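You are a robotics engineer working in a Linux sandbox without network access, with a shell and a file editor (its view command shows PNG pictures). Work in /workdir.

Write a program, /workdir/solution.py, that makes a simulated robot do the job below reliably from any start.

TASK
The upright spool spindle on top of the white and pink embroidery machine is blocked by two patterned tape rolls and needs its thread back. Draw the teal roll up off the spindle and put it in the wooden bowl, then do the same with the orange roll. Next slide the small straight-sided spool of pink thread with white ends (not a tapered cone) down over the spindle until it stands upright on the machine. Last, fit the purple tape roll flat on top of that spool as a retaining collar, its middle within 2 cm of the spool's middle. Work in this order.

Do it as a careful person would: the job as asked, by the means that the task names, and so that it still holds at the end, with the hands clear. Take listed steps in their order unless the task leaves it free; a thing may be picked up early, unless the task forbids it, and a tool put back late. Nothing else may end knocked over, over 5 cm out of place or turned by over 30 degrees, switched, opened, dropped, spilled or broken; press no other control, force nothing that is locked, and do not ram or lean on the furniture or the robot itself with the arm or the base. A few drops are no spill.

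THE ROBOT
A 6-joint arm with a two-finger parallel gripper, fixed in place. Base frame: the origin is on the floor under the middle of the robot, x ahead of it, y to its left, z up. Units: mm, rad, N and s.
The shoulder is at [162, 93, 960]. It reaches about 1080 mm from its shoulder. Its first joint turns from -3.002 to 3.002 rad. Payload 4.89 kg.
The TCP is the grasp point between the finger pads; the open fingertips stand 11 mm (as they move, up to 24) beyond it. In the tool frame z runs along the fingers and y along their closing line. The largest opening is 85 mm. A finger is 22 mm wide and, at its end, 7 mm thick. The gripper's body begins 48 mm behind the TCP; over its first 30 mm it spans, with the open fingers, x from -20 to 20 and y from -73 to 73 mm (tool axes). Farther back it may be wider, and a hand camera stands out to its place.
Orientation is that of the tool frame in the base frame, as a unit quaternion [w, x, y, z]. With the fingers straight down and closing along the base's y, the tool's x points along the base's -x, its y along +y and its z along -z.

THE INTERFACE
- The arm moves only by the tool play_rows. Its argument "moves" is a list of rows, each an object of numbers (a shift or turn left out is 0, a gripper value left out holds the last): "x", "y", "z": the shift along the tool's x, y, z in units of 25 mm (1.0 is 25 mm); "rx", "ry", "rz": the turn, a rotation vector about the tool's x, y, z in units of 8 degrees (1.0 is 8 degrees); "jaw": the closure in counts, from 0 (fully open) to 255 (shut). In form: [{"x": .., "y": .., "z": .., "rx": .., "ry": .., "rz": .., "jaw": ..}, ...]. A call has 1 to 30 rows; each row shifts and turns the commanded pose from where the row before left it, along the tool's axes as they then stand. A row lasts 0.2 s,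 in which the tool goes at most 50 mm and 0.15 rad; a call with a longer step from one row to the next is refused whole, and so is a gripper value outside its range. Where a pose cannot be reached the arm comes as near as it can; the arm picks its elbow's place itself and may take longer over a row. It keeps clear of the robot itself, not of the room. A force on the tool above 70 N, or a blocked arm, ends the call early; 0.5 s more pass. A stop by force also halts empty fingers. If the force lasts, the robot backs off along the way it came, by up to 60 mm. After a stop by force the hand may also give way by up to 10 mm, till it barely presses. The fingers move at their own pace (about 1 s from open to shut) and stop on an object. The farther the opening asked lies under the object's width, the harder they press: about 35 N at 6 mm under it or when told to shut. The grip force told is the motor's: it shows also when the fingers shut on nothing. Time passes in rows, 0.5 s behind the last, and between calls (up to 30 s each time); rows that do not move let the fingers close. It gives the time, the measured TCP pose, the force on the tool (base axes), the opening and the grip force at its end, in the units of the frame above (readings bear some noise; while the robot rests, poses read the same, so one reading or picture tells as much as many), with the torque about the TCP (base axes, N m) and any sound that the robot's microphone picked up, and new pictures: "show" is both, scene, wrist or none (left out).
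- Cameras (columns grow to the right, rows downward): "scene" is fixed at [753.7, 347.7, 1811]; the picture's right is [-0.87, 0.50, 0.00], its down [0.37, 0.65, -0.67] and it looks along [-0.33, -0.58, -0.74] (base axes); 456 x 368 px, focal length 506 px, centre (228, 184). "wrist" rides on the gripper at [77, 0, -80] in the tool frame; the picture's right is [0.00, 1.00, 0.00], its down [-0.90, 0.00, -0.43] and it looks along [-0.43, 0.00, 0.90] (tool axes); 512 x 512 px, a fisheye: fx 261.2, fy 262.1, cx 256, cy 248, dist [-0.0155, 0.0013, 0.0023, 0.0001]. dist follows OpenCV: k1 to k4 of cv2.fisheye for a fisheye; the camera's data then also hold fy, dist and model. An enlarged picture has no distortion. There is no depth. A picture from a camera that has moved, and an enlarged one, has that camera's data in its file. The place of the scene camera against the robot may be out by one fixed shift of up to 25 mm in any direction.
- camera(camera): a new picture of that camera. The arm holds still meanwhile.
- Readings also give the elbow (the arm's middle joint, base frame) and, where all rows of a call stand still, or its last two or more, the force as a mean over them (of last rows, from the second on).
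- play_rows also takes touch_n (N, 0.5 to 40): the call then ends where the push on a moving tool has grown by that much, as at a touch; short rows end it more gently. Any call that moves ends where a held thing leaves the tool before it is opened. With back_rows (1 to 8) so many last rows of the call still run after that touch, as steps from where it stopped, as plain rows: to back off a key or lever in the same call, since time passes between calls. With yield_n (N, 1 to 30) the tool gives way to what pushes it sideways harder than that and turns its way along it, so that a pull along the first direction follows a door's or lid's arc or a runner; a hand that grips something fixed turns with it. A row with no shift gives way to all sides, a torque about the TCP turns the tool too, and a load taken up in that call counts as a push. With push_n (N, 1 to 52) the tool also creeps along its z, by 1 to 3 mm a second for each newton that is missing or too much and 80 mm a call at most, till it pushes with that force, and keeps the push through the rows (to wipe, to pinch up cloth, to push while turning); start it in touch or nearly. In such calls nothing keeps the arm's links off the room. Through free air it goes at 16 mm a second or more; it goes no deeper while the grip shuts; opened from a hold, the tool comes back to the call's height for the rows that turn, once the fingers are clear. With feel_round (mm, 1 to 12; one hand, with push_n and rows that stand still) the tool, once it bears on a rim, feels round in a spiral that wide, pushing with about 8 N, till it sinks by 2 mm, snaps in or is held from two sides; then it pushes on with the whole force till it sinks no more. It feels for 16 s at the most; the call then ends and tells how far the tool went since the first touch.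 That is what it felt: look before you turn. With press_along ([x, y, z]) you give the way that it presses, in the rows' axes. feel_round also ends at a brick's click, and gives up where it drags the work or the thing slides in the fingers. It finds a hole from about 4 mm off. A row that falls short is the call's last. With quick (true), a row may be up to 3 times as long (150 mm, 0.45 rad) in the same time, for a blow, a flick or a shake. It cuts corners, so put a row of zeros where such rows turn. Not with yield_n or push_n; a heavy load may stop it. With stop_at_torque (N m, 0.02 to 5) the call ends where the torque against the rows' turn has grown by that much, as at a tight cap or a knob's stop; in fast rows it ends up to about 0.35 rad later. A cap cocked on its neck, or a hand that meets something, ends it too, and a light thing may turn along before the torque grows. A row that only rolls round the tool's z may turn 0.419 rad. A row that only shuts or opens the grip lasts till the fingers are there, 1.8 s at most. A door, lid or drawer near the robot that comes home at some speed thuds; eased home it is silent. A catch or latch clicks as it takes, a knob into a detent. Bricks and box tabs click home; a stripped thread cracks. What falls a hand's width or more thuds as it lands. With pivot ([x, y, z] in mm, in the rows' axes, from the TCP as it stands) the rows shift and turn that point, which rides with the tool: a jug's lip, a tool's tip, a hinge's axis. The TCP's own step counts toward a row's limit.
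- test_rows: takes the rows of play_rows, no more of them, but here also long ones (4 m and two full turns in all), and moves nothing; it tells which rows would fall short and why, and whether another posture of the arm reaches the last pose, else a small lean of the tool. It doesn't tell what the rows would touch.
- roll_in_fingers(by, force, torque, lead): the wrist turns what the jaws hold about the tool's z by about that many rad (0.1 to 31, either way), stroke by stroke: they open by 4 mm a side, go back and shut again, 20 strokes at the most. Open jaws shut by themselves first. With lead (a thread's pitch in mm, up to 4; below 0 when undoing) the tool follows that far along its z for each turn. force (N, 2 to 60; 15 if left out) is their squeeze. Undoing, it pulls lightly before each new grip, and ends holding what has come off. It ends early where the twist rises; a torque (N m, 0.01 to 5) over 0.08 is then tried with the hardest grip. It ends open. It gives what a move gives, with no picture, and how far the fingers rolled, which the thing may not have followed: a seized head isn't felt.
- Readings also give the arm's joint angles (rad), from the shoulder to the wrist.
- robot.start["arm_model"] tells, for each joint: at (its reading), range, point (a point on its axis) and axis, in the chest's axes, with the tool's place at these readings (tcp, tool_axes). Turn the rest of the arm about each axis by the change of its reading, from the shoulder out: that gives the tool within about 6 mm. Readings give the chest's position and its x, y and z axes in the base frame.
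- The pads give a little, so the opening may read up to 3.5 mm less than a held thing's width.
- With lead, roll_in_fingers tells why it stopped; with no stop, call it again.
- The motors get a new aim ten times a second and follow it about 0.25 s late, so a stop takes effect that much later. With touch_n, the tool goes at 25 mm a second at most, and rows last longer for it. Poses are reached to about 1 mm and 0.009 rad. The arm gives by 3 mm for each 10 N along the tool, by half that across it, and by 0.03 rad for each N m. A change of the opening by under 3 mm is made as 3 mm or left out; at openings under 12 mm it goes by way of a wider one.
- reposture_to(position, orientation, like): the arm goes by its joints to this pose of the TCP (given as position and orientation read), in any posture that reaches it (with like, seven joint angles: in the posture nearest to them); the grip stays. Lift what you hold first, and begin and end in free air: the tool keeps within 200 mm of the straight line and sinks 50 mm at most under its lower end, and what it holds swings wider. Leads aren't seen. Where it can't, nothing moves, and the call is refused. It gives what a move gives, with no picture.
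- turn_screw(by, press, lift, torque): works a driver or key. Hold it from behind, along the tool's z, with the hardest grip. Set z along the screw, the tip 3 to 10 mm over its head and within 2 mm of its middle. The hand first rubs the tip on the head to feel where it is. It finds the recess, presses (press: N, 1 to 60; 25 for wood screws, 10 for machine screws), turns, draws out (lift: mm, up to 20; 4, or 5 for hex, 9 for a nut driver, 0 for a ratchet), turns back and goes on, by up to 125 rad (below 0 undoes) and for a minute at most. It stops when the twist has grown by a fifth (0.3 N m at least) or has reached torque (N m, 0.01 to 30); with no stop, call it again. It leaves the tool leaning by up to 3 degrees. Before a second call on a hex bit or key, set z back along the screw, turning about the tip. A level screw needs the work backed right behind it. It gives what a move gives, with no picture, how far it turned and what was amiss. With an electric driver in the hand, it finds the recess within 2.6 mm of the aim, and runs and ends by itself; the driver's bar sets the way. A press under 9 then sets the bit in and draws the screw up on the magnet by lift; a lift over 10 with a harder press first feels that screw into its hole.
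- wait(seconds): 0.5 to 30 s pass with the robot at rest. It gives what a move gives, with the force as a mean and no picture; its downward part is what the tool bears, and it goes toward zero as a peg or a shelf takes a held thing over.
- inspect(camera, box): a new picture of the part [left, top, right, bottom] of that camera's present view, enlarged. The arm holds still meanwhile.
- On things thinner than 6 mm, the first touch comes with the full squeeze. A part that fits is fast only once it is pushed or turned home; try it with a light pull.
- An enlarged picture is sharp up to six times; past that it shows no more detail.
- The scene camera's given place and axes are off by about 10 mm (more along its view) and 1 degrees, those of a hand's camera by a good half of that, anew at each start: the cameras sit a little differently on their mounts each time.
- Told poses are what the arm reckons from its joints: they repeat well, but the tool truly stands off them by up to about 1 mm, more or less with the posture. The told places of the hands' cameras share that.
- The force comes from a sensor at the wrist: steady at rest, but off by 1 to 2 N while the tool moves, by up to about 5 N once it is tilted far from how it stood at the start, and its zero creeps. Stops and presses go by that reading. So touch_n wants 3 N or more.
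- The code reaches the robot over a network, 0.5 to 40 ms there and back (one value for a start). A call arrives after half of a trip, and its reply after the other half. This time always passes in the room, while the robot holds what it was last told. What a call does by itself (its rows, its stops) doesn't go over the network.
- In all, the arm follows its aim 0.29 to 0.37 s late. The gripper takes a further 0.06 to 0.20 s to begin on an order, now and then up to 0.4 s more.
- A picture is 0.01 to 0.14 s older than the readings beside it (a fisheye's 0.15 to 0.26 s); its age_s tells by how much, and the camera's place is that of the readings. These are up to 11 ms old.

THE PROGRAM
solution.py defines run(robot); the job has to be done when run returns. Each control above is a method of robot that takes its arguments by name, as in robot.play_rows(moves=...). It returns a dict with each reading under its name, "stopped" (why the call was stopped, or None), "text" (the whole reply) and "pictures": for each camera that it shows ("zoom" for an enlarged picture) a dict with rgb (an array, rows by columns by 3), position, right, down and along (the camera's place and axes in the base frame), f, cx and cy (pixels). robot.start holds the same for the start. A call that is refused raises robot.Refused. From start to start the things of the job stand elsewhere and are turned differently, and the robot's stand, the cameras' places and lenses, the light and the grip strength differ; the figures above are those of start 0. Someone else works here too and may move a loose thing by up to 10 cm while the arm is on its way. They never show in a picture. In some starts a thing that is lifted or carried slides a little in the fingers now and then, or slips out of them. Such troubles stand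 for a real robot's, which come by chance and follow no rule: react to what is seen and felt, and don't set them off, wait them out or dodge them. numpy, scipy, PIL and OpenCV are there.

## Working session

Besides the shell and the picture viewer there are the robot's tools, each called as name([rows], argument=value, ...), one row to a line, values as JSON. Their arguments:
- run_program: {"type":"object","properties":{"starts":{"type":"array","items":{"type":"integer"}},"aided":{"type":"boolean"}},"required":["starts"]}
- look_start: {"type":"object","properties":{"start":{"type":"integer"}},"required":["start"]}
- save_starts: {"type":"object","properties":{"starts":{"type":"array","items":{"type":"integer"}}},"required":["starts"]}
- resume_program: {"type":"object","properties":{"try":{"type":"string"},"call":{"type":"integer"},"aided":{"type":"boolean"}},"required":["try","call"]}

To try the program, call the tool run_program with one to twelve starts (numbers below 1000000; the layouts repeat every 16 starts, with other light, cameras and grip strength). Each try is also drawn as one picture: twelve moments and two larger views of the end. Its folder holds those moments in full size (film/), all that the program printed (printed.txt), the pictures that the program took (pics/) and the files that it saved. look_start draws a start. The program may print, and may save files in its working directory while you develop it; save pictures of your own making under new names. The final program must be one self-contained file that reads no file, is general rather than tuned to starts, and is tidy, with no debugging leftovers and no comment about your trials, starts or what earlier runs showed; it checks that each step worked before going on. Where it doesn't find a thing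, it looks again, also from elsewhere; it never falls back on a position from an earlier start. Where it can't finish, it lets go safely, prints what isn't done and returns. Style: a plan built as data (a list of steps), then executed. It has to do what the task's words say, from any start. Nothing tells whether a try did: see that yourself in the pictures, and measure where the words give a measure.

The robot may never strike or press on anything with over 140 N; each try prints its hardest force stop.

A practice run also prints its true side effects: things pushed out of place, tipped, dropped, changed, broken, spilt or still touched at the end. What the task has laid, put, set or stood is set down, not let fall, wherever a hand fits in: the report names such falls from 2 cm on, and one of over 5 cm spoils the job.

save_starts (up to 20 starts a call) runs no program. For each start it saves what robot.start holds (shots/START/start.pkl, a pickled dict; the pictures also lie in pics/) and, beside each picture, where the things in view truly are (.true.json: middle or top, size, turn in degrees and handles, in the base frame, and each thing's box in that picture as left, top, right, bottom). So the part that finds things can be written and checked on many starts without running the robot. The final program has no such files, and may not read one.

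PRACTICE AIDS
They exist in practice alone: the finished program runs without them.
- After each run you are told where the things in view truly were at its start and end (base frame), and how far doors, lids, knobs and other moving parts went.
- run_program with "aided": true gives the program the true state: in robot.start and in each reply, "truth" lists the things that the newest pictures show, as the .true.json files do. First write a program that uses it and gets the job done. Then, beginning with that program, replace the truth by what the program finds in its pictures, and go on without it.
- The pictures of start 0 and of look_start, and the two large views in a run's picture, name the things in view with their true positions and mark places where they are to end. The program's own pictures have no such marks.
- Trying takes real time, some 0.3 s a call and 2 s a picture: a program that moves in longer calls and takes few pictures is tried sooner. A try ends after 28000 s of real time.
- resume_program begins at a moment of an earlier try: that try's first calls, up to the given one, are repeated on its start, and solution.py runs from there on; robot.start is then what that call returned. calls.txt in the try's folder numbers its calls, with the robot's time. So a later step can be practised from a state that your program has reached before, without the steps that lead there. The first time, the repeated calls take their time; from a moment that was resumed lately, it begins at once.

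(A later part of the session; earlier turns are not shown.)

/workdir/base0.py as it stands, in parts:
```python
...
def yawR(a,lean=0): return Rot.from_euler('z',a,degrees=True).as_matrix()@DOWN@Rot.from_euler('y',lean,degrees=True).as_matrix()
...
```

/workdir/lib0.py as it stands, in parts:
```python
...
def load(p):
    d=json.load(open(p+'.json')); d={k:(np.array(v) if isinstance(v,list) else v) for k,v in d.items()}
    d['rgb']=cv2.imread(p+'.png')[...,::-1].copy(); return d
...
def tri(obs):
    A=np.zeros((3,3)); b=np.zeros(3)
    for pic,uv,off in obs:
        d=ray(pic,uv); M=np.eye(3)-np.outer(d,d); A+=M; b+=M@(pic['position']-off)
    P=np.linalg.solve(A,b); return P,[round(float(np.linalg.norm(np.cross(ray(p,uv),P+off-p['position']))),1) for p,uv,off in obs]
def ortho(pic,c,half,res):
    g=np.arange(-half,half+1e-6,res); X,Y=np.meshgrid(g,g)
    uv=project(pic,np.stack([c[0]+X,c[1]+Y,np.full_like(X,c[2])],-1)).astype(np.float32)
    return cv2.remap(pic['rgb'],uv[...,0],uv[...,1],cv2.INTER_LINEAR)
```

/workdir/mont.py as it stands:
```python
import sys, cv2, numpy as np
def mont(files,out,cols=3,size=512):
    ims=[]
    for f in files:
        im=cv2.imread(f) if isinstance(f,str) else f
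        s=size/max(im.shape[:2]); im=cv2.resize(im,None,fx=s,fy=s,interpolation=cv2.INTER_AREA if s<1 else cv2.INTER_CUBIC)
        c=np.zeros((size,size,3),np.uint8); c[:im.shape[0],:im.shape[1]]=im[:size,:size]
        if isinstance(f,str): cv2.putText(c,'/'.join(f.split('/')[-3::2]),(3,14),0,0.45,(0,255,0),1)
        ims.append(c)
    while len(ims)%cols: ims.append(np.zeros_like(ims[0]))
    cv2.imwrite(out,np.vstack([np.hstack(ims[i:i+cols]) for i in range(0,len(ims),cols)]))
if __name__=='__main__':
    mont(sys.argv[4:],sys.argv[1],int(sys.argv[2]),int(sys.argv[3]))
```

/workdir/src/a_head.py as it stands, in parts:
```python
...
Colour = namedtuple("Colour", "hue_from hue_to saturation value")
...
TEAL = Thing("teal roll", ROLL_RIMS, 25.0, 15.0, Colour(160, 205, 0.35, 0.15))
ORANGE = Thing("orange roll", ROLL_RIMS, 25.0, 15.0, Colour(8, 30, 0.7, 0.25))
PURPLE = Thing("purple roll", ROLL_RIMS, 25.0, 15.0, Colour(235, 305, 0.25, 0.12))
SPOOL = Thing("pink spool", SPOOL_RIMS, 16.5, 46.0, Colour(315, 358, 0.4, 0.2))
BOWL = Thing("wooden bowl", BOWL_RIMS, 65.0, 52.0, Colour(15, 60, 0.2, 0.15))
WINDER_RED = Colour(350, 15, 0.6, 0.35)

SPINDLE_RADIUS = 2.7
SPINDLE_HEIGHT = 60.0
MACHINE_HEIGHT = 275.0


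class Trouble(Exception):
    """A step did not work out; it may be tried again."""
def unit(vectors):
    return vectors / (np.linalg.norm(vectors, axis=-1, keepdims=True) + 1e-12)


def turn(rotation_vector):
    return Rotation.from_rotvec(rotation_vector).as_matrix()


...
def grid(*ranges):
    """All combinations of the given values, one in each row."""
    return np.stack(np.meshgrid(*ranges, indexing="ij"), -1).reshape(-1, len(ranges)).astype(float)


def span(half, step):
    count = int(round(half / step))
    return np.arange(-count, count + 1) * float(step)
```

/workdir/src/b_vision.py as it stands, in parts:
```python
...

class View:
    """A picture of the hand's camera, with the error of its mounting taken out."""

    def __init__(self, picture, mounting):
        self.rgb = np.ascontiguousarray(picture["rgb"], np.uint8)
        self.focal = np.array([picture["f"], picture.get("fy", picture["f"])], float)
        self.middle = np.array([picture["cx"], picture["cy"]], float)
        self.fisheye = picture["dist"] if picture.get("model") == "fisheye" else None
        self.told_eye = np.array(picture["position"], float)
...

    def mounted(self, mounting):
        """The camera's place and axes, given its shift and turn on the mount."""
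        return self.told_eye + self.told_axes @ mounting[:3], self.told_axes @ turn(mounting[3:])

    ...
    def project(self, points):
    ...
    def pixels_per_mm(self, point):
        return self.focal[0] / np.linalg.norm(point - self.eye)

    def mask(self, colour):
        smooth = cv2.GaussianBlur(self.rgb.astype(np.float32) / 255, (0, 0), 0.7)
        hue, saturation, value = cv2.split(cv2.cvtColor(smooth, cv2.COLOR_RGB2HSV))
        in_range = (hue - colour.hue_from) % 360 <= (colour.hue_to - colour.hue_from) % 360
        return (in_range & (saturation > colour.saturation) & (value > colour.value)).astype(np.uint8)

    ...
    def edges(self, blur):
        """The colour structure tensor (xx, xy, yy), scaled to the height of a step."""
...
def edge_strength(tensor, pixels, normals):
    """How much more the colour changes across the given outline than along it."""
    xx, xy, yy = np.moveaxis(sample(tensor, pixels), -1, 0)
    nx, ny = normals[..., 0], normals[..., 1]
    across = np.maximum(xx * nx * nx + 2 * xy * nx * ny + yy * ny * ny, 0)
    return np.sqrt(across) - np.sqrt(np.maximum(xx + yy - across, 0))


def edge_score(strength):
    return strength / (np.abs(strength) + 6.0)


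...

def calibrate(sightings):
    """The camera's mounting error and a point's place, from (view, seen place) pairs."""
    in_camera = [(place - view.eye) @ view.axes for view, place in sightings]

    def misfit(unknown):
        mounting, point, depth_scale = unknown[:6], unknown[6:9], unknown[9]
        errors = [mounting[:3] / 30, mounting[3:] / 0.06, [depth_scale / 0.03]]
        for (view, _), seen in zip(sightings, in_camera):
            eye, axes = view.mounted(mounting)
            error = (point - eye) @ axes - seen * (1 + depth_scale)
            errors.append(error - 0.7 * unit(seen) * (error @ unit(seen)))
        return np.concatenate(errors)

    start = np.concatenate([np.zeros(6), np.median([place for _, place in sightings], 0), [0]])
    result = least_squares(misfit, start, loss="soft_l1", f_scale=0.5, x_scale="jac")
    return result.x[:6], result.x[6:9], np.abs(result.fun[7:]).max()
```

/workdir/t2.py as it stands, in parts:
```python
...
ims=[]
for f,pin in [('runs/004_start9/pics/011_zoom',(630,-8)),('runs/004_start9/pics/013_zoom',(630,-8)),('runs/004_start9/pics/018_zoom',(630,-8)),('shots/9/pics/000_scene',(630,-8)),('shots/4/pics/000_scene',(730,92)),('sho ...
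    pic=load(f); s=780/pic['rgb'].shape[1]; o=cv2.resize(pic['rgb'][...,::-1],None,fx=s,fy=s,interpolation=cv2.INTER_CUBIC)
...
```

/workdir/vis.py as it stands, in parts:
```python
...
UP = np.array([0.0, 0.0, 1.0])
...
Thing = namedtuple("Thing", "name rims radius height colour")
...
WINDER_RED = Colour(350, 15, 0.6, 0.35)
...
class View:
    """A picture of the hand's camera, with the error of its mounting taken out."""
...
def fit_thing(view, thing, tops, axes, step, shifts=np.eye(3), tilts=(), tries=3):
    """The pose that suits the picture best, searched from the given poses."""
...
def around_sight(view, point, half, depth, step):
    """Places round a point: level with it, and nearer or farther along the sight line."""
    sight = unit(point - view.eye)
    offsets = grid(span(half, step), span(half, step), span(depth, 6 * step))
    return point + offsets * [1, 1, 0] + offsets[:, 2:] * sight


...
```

```bash
cd /workdir; cat > t.py <<'E'
from lib0 import load,tri,ortho
from vis import *
from mont import mont
np.set_printoptions(precision=1,suppress=True,linewidth=200)
D='runs/004_start9/pics/'; z=np.zeros(3); foot=np.array([630,-8,1155.])
P={n:load(D+f'{n:03d}_zoom') for n in (11,13,16,18)}
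r=tri([(P[16],(635-512,818-512),z),(P[18],(1101-1024,662-512),z)]); print('guide tip',r[0]-foot,r[1])
r=tri([(P[16],(635-512,760-512),z),(P[18],(1096-1024,615-512),z)]); print('guide foot',r[0]-foot,r[1])
r=tri([(P[11],(1157-1024,198),z),(P[13],(243,708-512),z)]); print('post top',r[0]-foot,r[1])
r=tri([(P[11],(1179-1024,279),z),(P[13],(274,799-512),z),(P[18],(1104-1024,717-512),z)]); print('yarn end',r[0]-foot,r[1])
r=tri([(P[13],(322,858-512),z),(P[18],(1192-1024,750-512),z),(P[11],(1241-1024,335),z)]); print('swift corner',r[0]-foot,r[1])
r=tri([(P[13],(318,886-512),z),(P[18],(1175-1024,780-512),z)]); print('peg',r[0]-foot,r[1])
for n in (11,13):
    v=View(P[n],np.zeros(6))
    for R in (50,52,54,56):
        T=Thing('d',[(R,0,0)],R,70,WINDER_RED)
        f=fit_thing(v,T,around_sight(v,foot+[-150,-540,-205],12,24,2),UP,2); print(n,R,f.top-foot,round(f.quality,2))
ims=[]
for n,zz in ((13,1105),(11,1105),(13,935),(11,930)):
    c=foot+[0,-400,0]; c[2]=zz; o=ortho(P[n],c,300,0.75)[...,::-1].copy()
    for k in range(-300,300,50):
        u=int((k+300)/0.75); cv2.line(o,(u,0),(u,800),(255,0,0),1); cv2.line(o,(0,u),(800,u),(255,0,0),1); cv2.putText(o,str(k),(u,790),0,.4,(0,0,255)); cv2.putText(o,str(k-400),(0,u),0,.4,(0,0,255))
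    ims.append(o)
mont([ims[0],ims[3]],'/tmp/m.png',2,780)
E
python3 t.py
```

```text
guide tip [ -62.1 -474.  -151.4] [0.8, 0.8]
guide foot [ -96.1 -477.3 -224.8] [2.0, 2.0]
post top [-154.5 -536.9 -156.7] [2.9, 2.9]
yarn end [ -18.4 -480.8  -65.2] [2.3, 1.0, 2.3]
swift corner [ 125.6 -377.1  -63.1] [1.1, 3.2, 3.9]
peg [ 116.4 -404.1   13.2] [10.9, 10.9]
11 50 [-157.5 -517.2 -185.3] 0.91
11 52 [-155.5 -526.1 -201.7] 0.91
11 54 [-153.5 -535.  -218. ] 0.91
11 56 [-151.5 -544.1 -234.5] 0.91
13 50 [-156.8 -537.1 -189.9] 1.0
13 52 [-154.8 -538.1 -205.5] 1.0
13 54 [-152.7 -539.1 -221.3] 1.0
13 56 [-150.7 -540.  -236.9] 1.0
```

View /tmp/m.png

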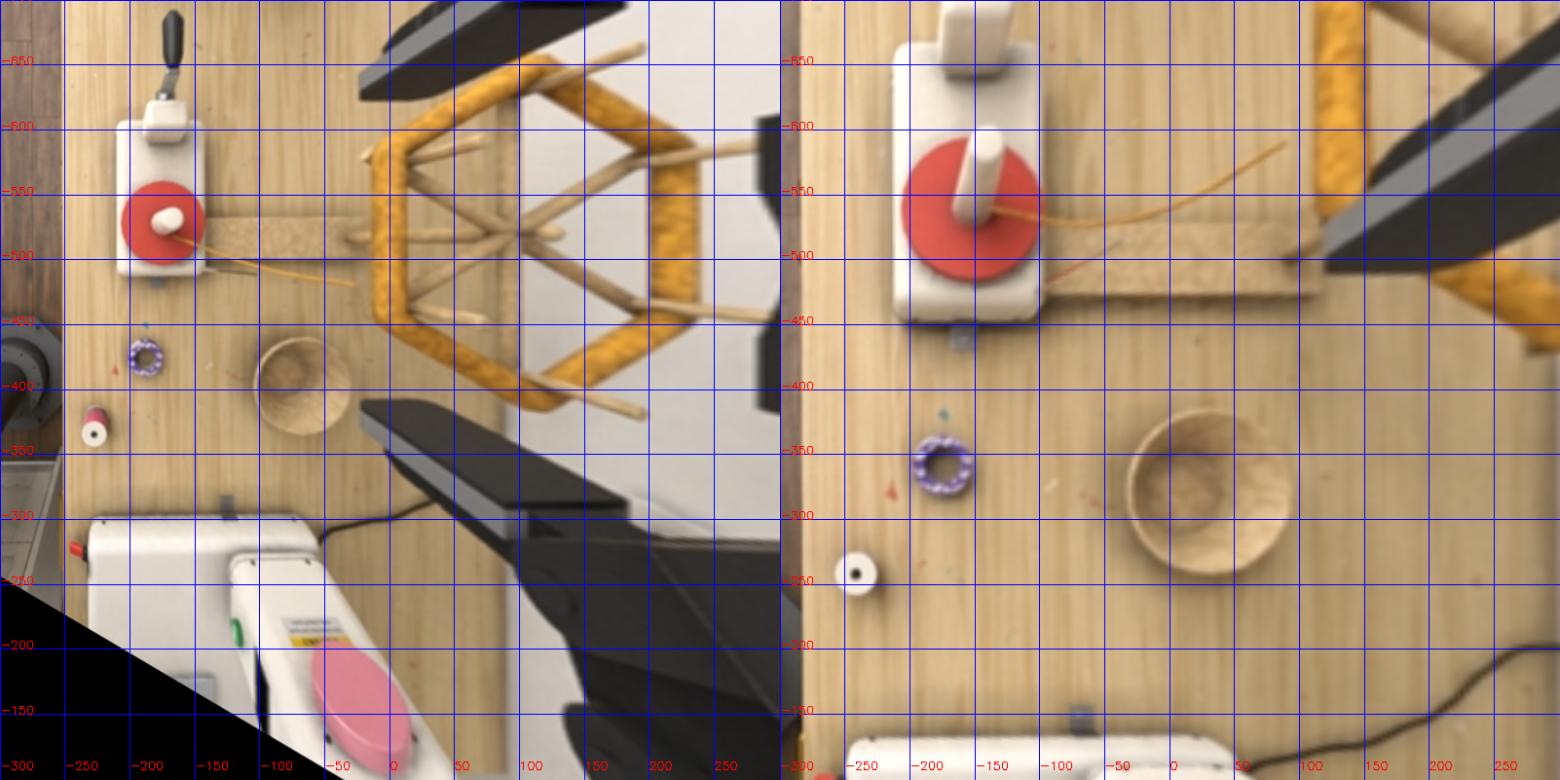

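```bash
cd /workdir; python3 - <<'E'
s=open('src/a_head.py').read()
s=s.replace('WINDER_RED = Colour(350, 15, 0.6, 0.35)\n','WINDER = Thing("yarn winder\'s disc", [(55.0, 0, 0)], 55.0, 57.0, Colour(345, 18, 0.5, 0.3))\n')
s=s.replace('MACHINE_HEIGHT = 275.0\n','MACHINE_HEIGHT = 275.0\nBOWL_FLOOR = 5.0\n')
open('src/a_head.py','w').write(s)
s=open('src/b_vision.py').read()
a=s.index('class View:'); b=s.index('    def mounted(')
s=s[:a]+'''class Camera:
    """The hand's camera in one pose, with the error of its mounting taken out."""

    def __init__(self, picture, mounting):
        self.focal = np.array([picture["f"], picture.get("fy", picture["f"])], float)
        self.middle = np.array([picture["cx"], picture["cy"]], float)
        self.fisheye = picture["dist"] if picture.get("model") == "fisheye" else None
        self.told_eye = np.array(picture["position"], float)
        self.told_axes = np.stack([picture["right"], picture["down"], picture["along"]], 1)
        self.eye, self.axes = self.mounted(mounting)

'''+s[b:]
s=s.replace('''    def mask(self, colour):''','''
class View(Camera):
    """A picture, with the camera that took it."""

    def __init__(self, picture, mounting):
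        super().__init__(picture, mounting)
        self.rgb = np.asarray(picture["rgb"], np.float32) / 255
        self.lab = cv2.cvtColor(self.rgb, cv2.COLOR_RGB2Lab)

    def mask(self, colour):''')
s=s.replace("cv2.GaussianBlur(self.rgb.astype(np.float32) / 255, (0, 0), 0.7)","cv2.GaussianBlur(self.rgb, (0, 0), 0.7)")
a=s.index('def calibrate(')
s=s[:a]+'''def fit_spindle(views, near):
    """The foot of the upright spindle whose sides best follow edges in all views."""
    heights = np.arange(10, SPINDLE_HEIGHT - 4, 2.0)[:, None] * UP
    for half, step in ((16, 0.5), (1, 0.1)):
        feet = near + grid(span(half, step), span(half, step), [0])
        scores = []
        for view in views:
            tensor = view.edges(max(1.2, 0.5 * step * view.pixels_per_mm(near)))
            across = unit(np.cross(near - view.eye, UP))
            for side in (-1, 1):
                pixels = view.project(feet[:, None] + heights + side * SPINDLE_RADIUS * across)
                normals = unit(pixels[:, -1:] - pixels[:, :1])[..., ::-1] * [1, -1]
                scores.append(edge_score(edge_strength(tensor, pixels, normals)).mean(1))
        best = np.mean(scores, 0).argmax()
        near = feet[best]
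    return near, np.mean(scores, 0)[best]


def calibrate(sightings, height=None):
    """The camera's mounting error and a point's place, from (view, seen place) pairs.

    Returns them with the largest misfit. A known height of the point is kept to.
    """
    in_camera = [(place - view.eye) @ view.axes for view, place in sightings]

    def misfit(unknown):
        mounting, point, depth_scale = unknown[:6], unknown[6:9], unknown[9]
        errors = [mounting[:3] / 30, mounting[3:] / 0.06, [depth_scale / 0.03]]
        errors.append([0 if height is None else 5 * (point[2] - height)])
        for (view, _), seen in zip(sightings, in_camera):
            eye, axes = view.mounted(mounting)
            error = (point - eye) @ axes - seen * (1 + depth_scale)
            errors.append(error - 0.7 * unit(seen) * (error @ unit(seen)))
        return np.concatenate(errors)

    start = np.concatenate([np.zeros(6), np.median([place for _, place in sightings], 0), [0]])
    result = least_squares(misfit, start, loss="soft_l1", f_scale=0.5, x_scale="jac")
    return result.x[:6], result.x[6:9], np.abs(result.fun[8:]).max()
'''
open('src/b_vision.py','w').write(s)
E
cat > src/c_room.py <<'E'


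# ------------------------------------------------------- clearance and routes

Pose = namedtuple("Pose", "place axes")

# Boxes round the machine and its surroundings, from the foot of the spindle.
BENCH_BOX = ((-290, -1500, -1200), (370, 260, -MACHINE_HEIGHT))
MACHINE_BOXES = [
    ((-258, -120, -275), (54, 255, -224)),  # bed
    ((-290, -105, -275), (-255, -65, -225)),  # power switch
    ((-80, -120, -225), (54, -20, -8)),  # column
    ((-58, -60, -170), (46, 215, 0)),  # arm
    ((-48, -143, -103), (28, -115, -27)),  # handwheel
    ((364, -1500, -275), (500, 260, 900)),  # wall
    ((330, -235, -275), (370, -145, -70)),  # plug
    ((178, -1500, 235), (370, 260, 340)),  # shelf
    ((240, -1500, 160), (370, 260, 235)),  # its brackets
]
# Boxes and upright cylinders (x, y, radius, bottom, top) round the yarn winder,
# from the place on the bench under the middle of its disc.
WINDER_BOXES = [
    ((-62, -130, 0), (58, 80, 52)),  # base
    ((-30, -260, 0), (30, -80, 170)),  # crank
    ((55, -10, 0), (295, 50, 15)),  # plank
    ((50, 52, 45), (95, 72, 130)),  # yarn guide
    ((85, 40, 110), (140, 66, 215)),  # yarn
]
WINDER_CYLINDERS = [(0, 0, 57, 0, 62), (0, 0, 18, 0, 135), (270, 20, 12, 0, 210), (270, 20, 143, 197, 280)]

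FIRST_AXIS = np.array([60.0, 0.0, 960.0])
UPPER_ARM, FOREARM = 425.0, 392.0
TOOL_LENGTH, WRIST_LINK, WRIST_OFFSET = 242.0, 100.0, 134.0


def hand_axes(yaw=0.0, lean=0.0, side=0.0):
    """Fingers down, turned by yaw; lean tips the hand's top away from the camera."""
    angles = np.stack(np.broadcast_arrays(yaw, 180.0 + lean, side), -1)
    return Rotation.from_euler("ZYX", angles, degrees=True).as_matrix()


def fingertip_reach(opening):
    """How far the fingertips stand beyond the TCP; the fingers swing on links."""
    return np.sqrt(57.2 ** 2 - (opening / 2 - 5) ** 2) - 32.5


def hand_spheres(opening):
    """Spheres (x, y, z, radius) that fill the hand, in tool axes."""
    tip, half = fingertip_reach(opening), opening / 2
    quarter = [(7.5, half + 3.5, tip - 3.5, 3.5), (4.5, half + 6.5, tip - 14, 6.5),
               (4.5, half + 6.5, tip - 30, 6.5), (6, half + 11, tip - 48, 8),
               (6, half + 25, tip - 53, 8), (8, half / 2 + 45, -55, 10), (10, 63, -76, 11)]
    fingers = [(x * sx, y * sy, z, r) for x, y, z, r in quarter for sx in (-1, 1) for sy in (-1, 1)]
    body = [(0, 20, -78, 26), (0, -20, -78, 26), (0, 0, -125, 44), (0, 0, -160, 43), (0, 0, -195, 43),
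            (0, 0, -230, 46), (0, 0, -258, 46)]
    camera = [(82, 0, -100, 21), (55, 0, -118, 13), (-43, 0, -92, 19), (-43, 0, -110, 19)]
    return np.array(fingers + body + camera, float)


def arm_spheres(places, axes):
    """Middles of spheres along the wrist and forearm, and whether each pose is in reach."""
    wrist = places - TOOL_LENGTH * axes[..., 2] - FIRST_AXIS
    distance = np.linalg.norm(wrist[:, :2], axis=1)
    pan = np.arctan2(wrist[:, 1], wrist[:, 0]) - np.arcsin(np.minimum(WRIST_OFFSET / distance, 1))
    sideways = np.stack([-np.sin(pan), np.cos(pan), 0 * pan], 1)
    link = unit(np.cross(axes[..., 2], sideways))
    middle_joint = wrist - WRIST_LINK * link
    first_joint = middle_joint - WRIST_OFFSET * sideways
    stretch = np.linalg.norm(first_joint, axis=1, keepdims=True)
    along = (stretch ** 2 + UPPER_ARM ** 2 - FOREARM ** 2) / (2 * stretch)
    rise = np.sqrt(np.maximum(UPPER_ARM ** 2 - along ** 2, 0))
    elbow = unit(first_joint) * along + np.cross(unit(first_joint), sideways) * rise
    middles = [wrist - length * link for length in (40, 80, 115)]
    middles += [middle_joint - length * sideways for length in (45, 90, 140)]
    middles += [first_joint + share * (elbow - first_joint) for share in (0.15, 0.3, 0.45, 0.6)]
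    in_reach = (stretch[:, 0] < UPPER_ARM + FOREARM - 6) & (distance > 220) & ((axes[..., 0] * link).sum(1) < 0.94)
    return np.stack(middles, 1) + FIRST_AXIS, in_reach


def box_distance(points, low, high):
    gap = np.maximum(low - points, points - high)
    return np.linalg.norm(np.maximum(gap, 0), axis=-1) + np.minimum(gap.max(-1), 0)


def cylinder_distance(points, x, y, radius, bottom, top):
    flat = np.stack([np.hypot(points[..., 0] - x, points[..., 1] - y), points[..., 2]], -1)
    return box_distance(flat, np.array([-radius, bottom]), np.array([radius, top]))


def bowl_distance(points, top):
    """The distance to the bowl's conical wall."""
    flat = np.stack([np.linalg.norm(points[..., :2] - top[:2], axis=-1), points[..., 2] - top[2]], -1)
    rim, wall = np.array([61.5, -1.5]), np.array([-25.0, -46.0])
    share = np.clip((flat - rim) @ wall / (wall @ wall), 0, 1)
    return np.linalg.norm(flat - rim - share[..., None] * wall, axis=-1) - 2


def between(start, goal, count):
    """Places and axes along the straight way from one pose to another."""
    shares = np.linspace(0, 1, count + 1)[:, None]
    twist = Rotation.from_matrix(start.axes.T @ goal.axes).as_rotvec()
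    return start.place + shares * (goal.place - start.place), start.axes @ turn(shares * twist)


def turn_angle(start, goal):
    return np.arccos(np.clip((np.trace(start.axes.T @ goal.axes) - 1) / 2, -1, 1))


def way_length(start, goal):
    return np.linalg.norm(goal.place - start.place) + 150 * turn_angle(start, goal)


class Room:
    """What stands where, as far as it has been seen."""

    def __init__(self, foot):
        self.foot = foot
        self.seen = {}

    @property
    def bench(self):
        return self.foot[2] - MACHINE_HEIGHT

    def fixture_distances(self, points):
        distances = [box_distance(points - self.foot, *np.array(box)) for box in MACHINE_BOXES]
        if WINDER.name in self.seen:
            local = points - np.append(self.seen[WINDER.name].top[:2], self.bench)
            distances += [box_distance(local, *np.array(box)) for box in WINDER_BOXES]
            distances += [cylinder_distance(local, *cylinder) for cylinder in WINDER_CYLINDERS]
        return np.min(distances, 0)

    def bench_distance(self, points):
        return box_distance(points - self.foot, *np.array(BENCH_BOX))

    def loose_distances(self, points, ignore):
        distances = [cylinder_distance(points - self.foot, 0, 0, 4, 0, SPINDLE_HEIGHT)]
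        for thing in (TEAL, ORANGE, PURPLE, SPOOL, BOWL):
            fit = self.seen.get(thing.name)
            if fit is None or thing in ignore:
                continue
            if thing is BOWL:
                distances.append(bowl_distance(points, fit.top))
                continue
            along = (points - fit.top) @ fit.axis
            across = np.linalg.norm(points - fit.top - along[..., None] * fit.axis, axis=-1)
            low, high = np.array([-thing.radius, -thing.height]), np.array([thing.radius, 0])
            distances.append(box_distance(np.stack([across, along], -1), low, high))
        return np.min(distances, 0)

    def gaps(self, places, axes, spheres, ignore=()):
        """For each pose the robot's gap to fixtures, loose things and the bench (-1000 out of reach)."""
        links, in_reach = arm_spheres(places, axes)
        points = np.concatenate([places[:, None] + spheres[:, :3] @ axes.transpose(0, 2, 1), links], 1)
        radii = np.append(spheres[:, 3], np.full(links.shape[1], 46.0))
        distances = [self.fixture_distances(points), self.loose_distances(points, ignore), self.bench_distance(points)]
        return np.where(in_reach[:, None], (np.stack(distances, 1) - radii).min(2), -1000.0)

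    def route(self, start, goal, spheres):
        """The poses to pass on a short, clear way to the goal (A*, edges checked lazily)."""
        vias = self.foot + grid([-300, -200, -100, 0, 90], [-360, -290, -230, -120, 0], [-160, -60, 40, 110])
        raised = np.array([pose.place + [0, 0, height] for pose in (start, goal) for height in (30, 80)])
        nodes = [start, goal] + [Pose(place, axes) for place in np.vstack([raised, vias])
                                 for axes in (start.axes, goal.axes, hand_axes())]
        gaps = self.gaps(np.array([n.place for n in nodes]), np.array([n.axes for n in nodes]), spheres).min(1)
        if gaps[1] < 0:
            raise Trouble("there is no room for the hand at its goal")

        def clear(a, b):
            count = int(way_length(nodes[a], nodes[b]) / 10) + 1
            along = self.gaps(*between(nodes[a], nodes[b], count), spheres).min(1)
            steps = np.arange(count + 1)
            needed = np.minimum(20, np.minimum(gaps[a] + 1.5 * steps, gaps[b] + 1.5 * steps[::-1]) - 1.5)
            return (along >= needed).all()

        usable = [1] + [i for i in range(2, len(nodes)) if gaps[i] > 20]
        remaining = {i: way_length(nodes[i], goal) for i in usable}
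        queue, ways = [(0.0, 0.0, 0, 0)], {}
        for _ in range(6000):
            if not queue:
                break
            _, cost, node, parent = heapq.heappop(queue)
            if node in ways or (node != 0 and not clear(parent, node)):
                continue
            ways[node] = ways.get(parent, []) + [nodes[node]]
            if node == 1:
                return ways[1][1:]
            for other in usable:
                if other not in ways:
                    further = cost + way_length(nodes[node], nodes[other]) + 40
                    heapq.heappush(queue, (further + 1.5 * remaining[other], further, other, node))
        raise Trouble("there is no clear way for the arm")
E
cat src/a_head.py src/b_vision.py src/c_room.py > vis.py
cat > t.py <<'E'
from vis import *
np.set_printoptions(precision=1,suppress=True,linewidth=200)
print(hand_axes(0,0),hand_axes(0,-30)[:,2],hand_axes(90,0)[:,0], [fingertip_reach(w) for w in (0,33,50,58,65.5,85)])
print(arm_spheres(np.array([[363.8,-134.8,1380.3]]),hand_axes()[None]))
from base0 import yawR
print(np.abs(yawR(40,-20)-hand_axes(40,-20)).max())
E
python3 t.py
```

```text
[[-1.  0.  0.]
 [ 0.  1.  0.]
 [-0.  0. -1.]] [ 0.5  0.  -0.9] [-0. -1. -0.] [np.float64(24.481049481384602), np.float64(23.532044403180578), np.float64(21.089551220363845), np.float64(19.42147917769678), np.float64(17.517771841616458), np.float64(10.692476196671109)]
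(array([[[ 336.9, -105.2, 1622.3],
        [ 310. ,  -75.6, 1622.3],
        [ 286.4,  -49.7, 1622.3],
        [ 263.2,  -91.1, 1622.3],
        [ 229.9, -121.4, 1622.3],
        [ 192.9, -155. , 1622.3],
        [ 166.8, -117.4, 1585. ],
        [ 136.2,  -83.8, 1547.6],
        [ 105.7,  -50.2, 1510.3],
        [  75.1,  -16.6, 1473. ]]]), array([ True]))
2.220446049250313e-16
```

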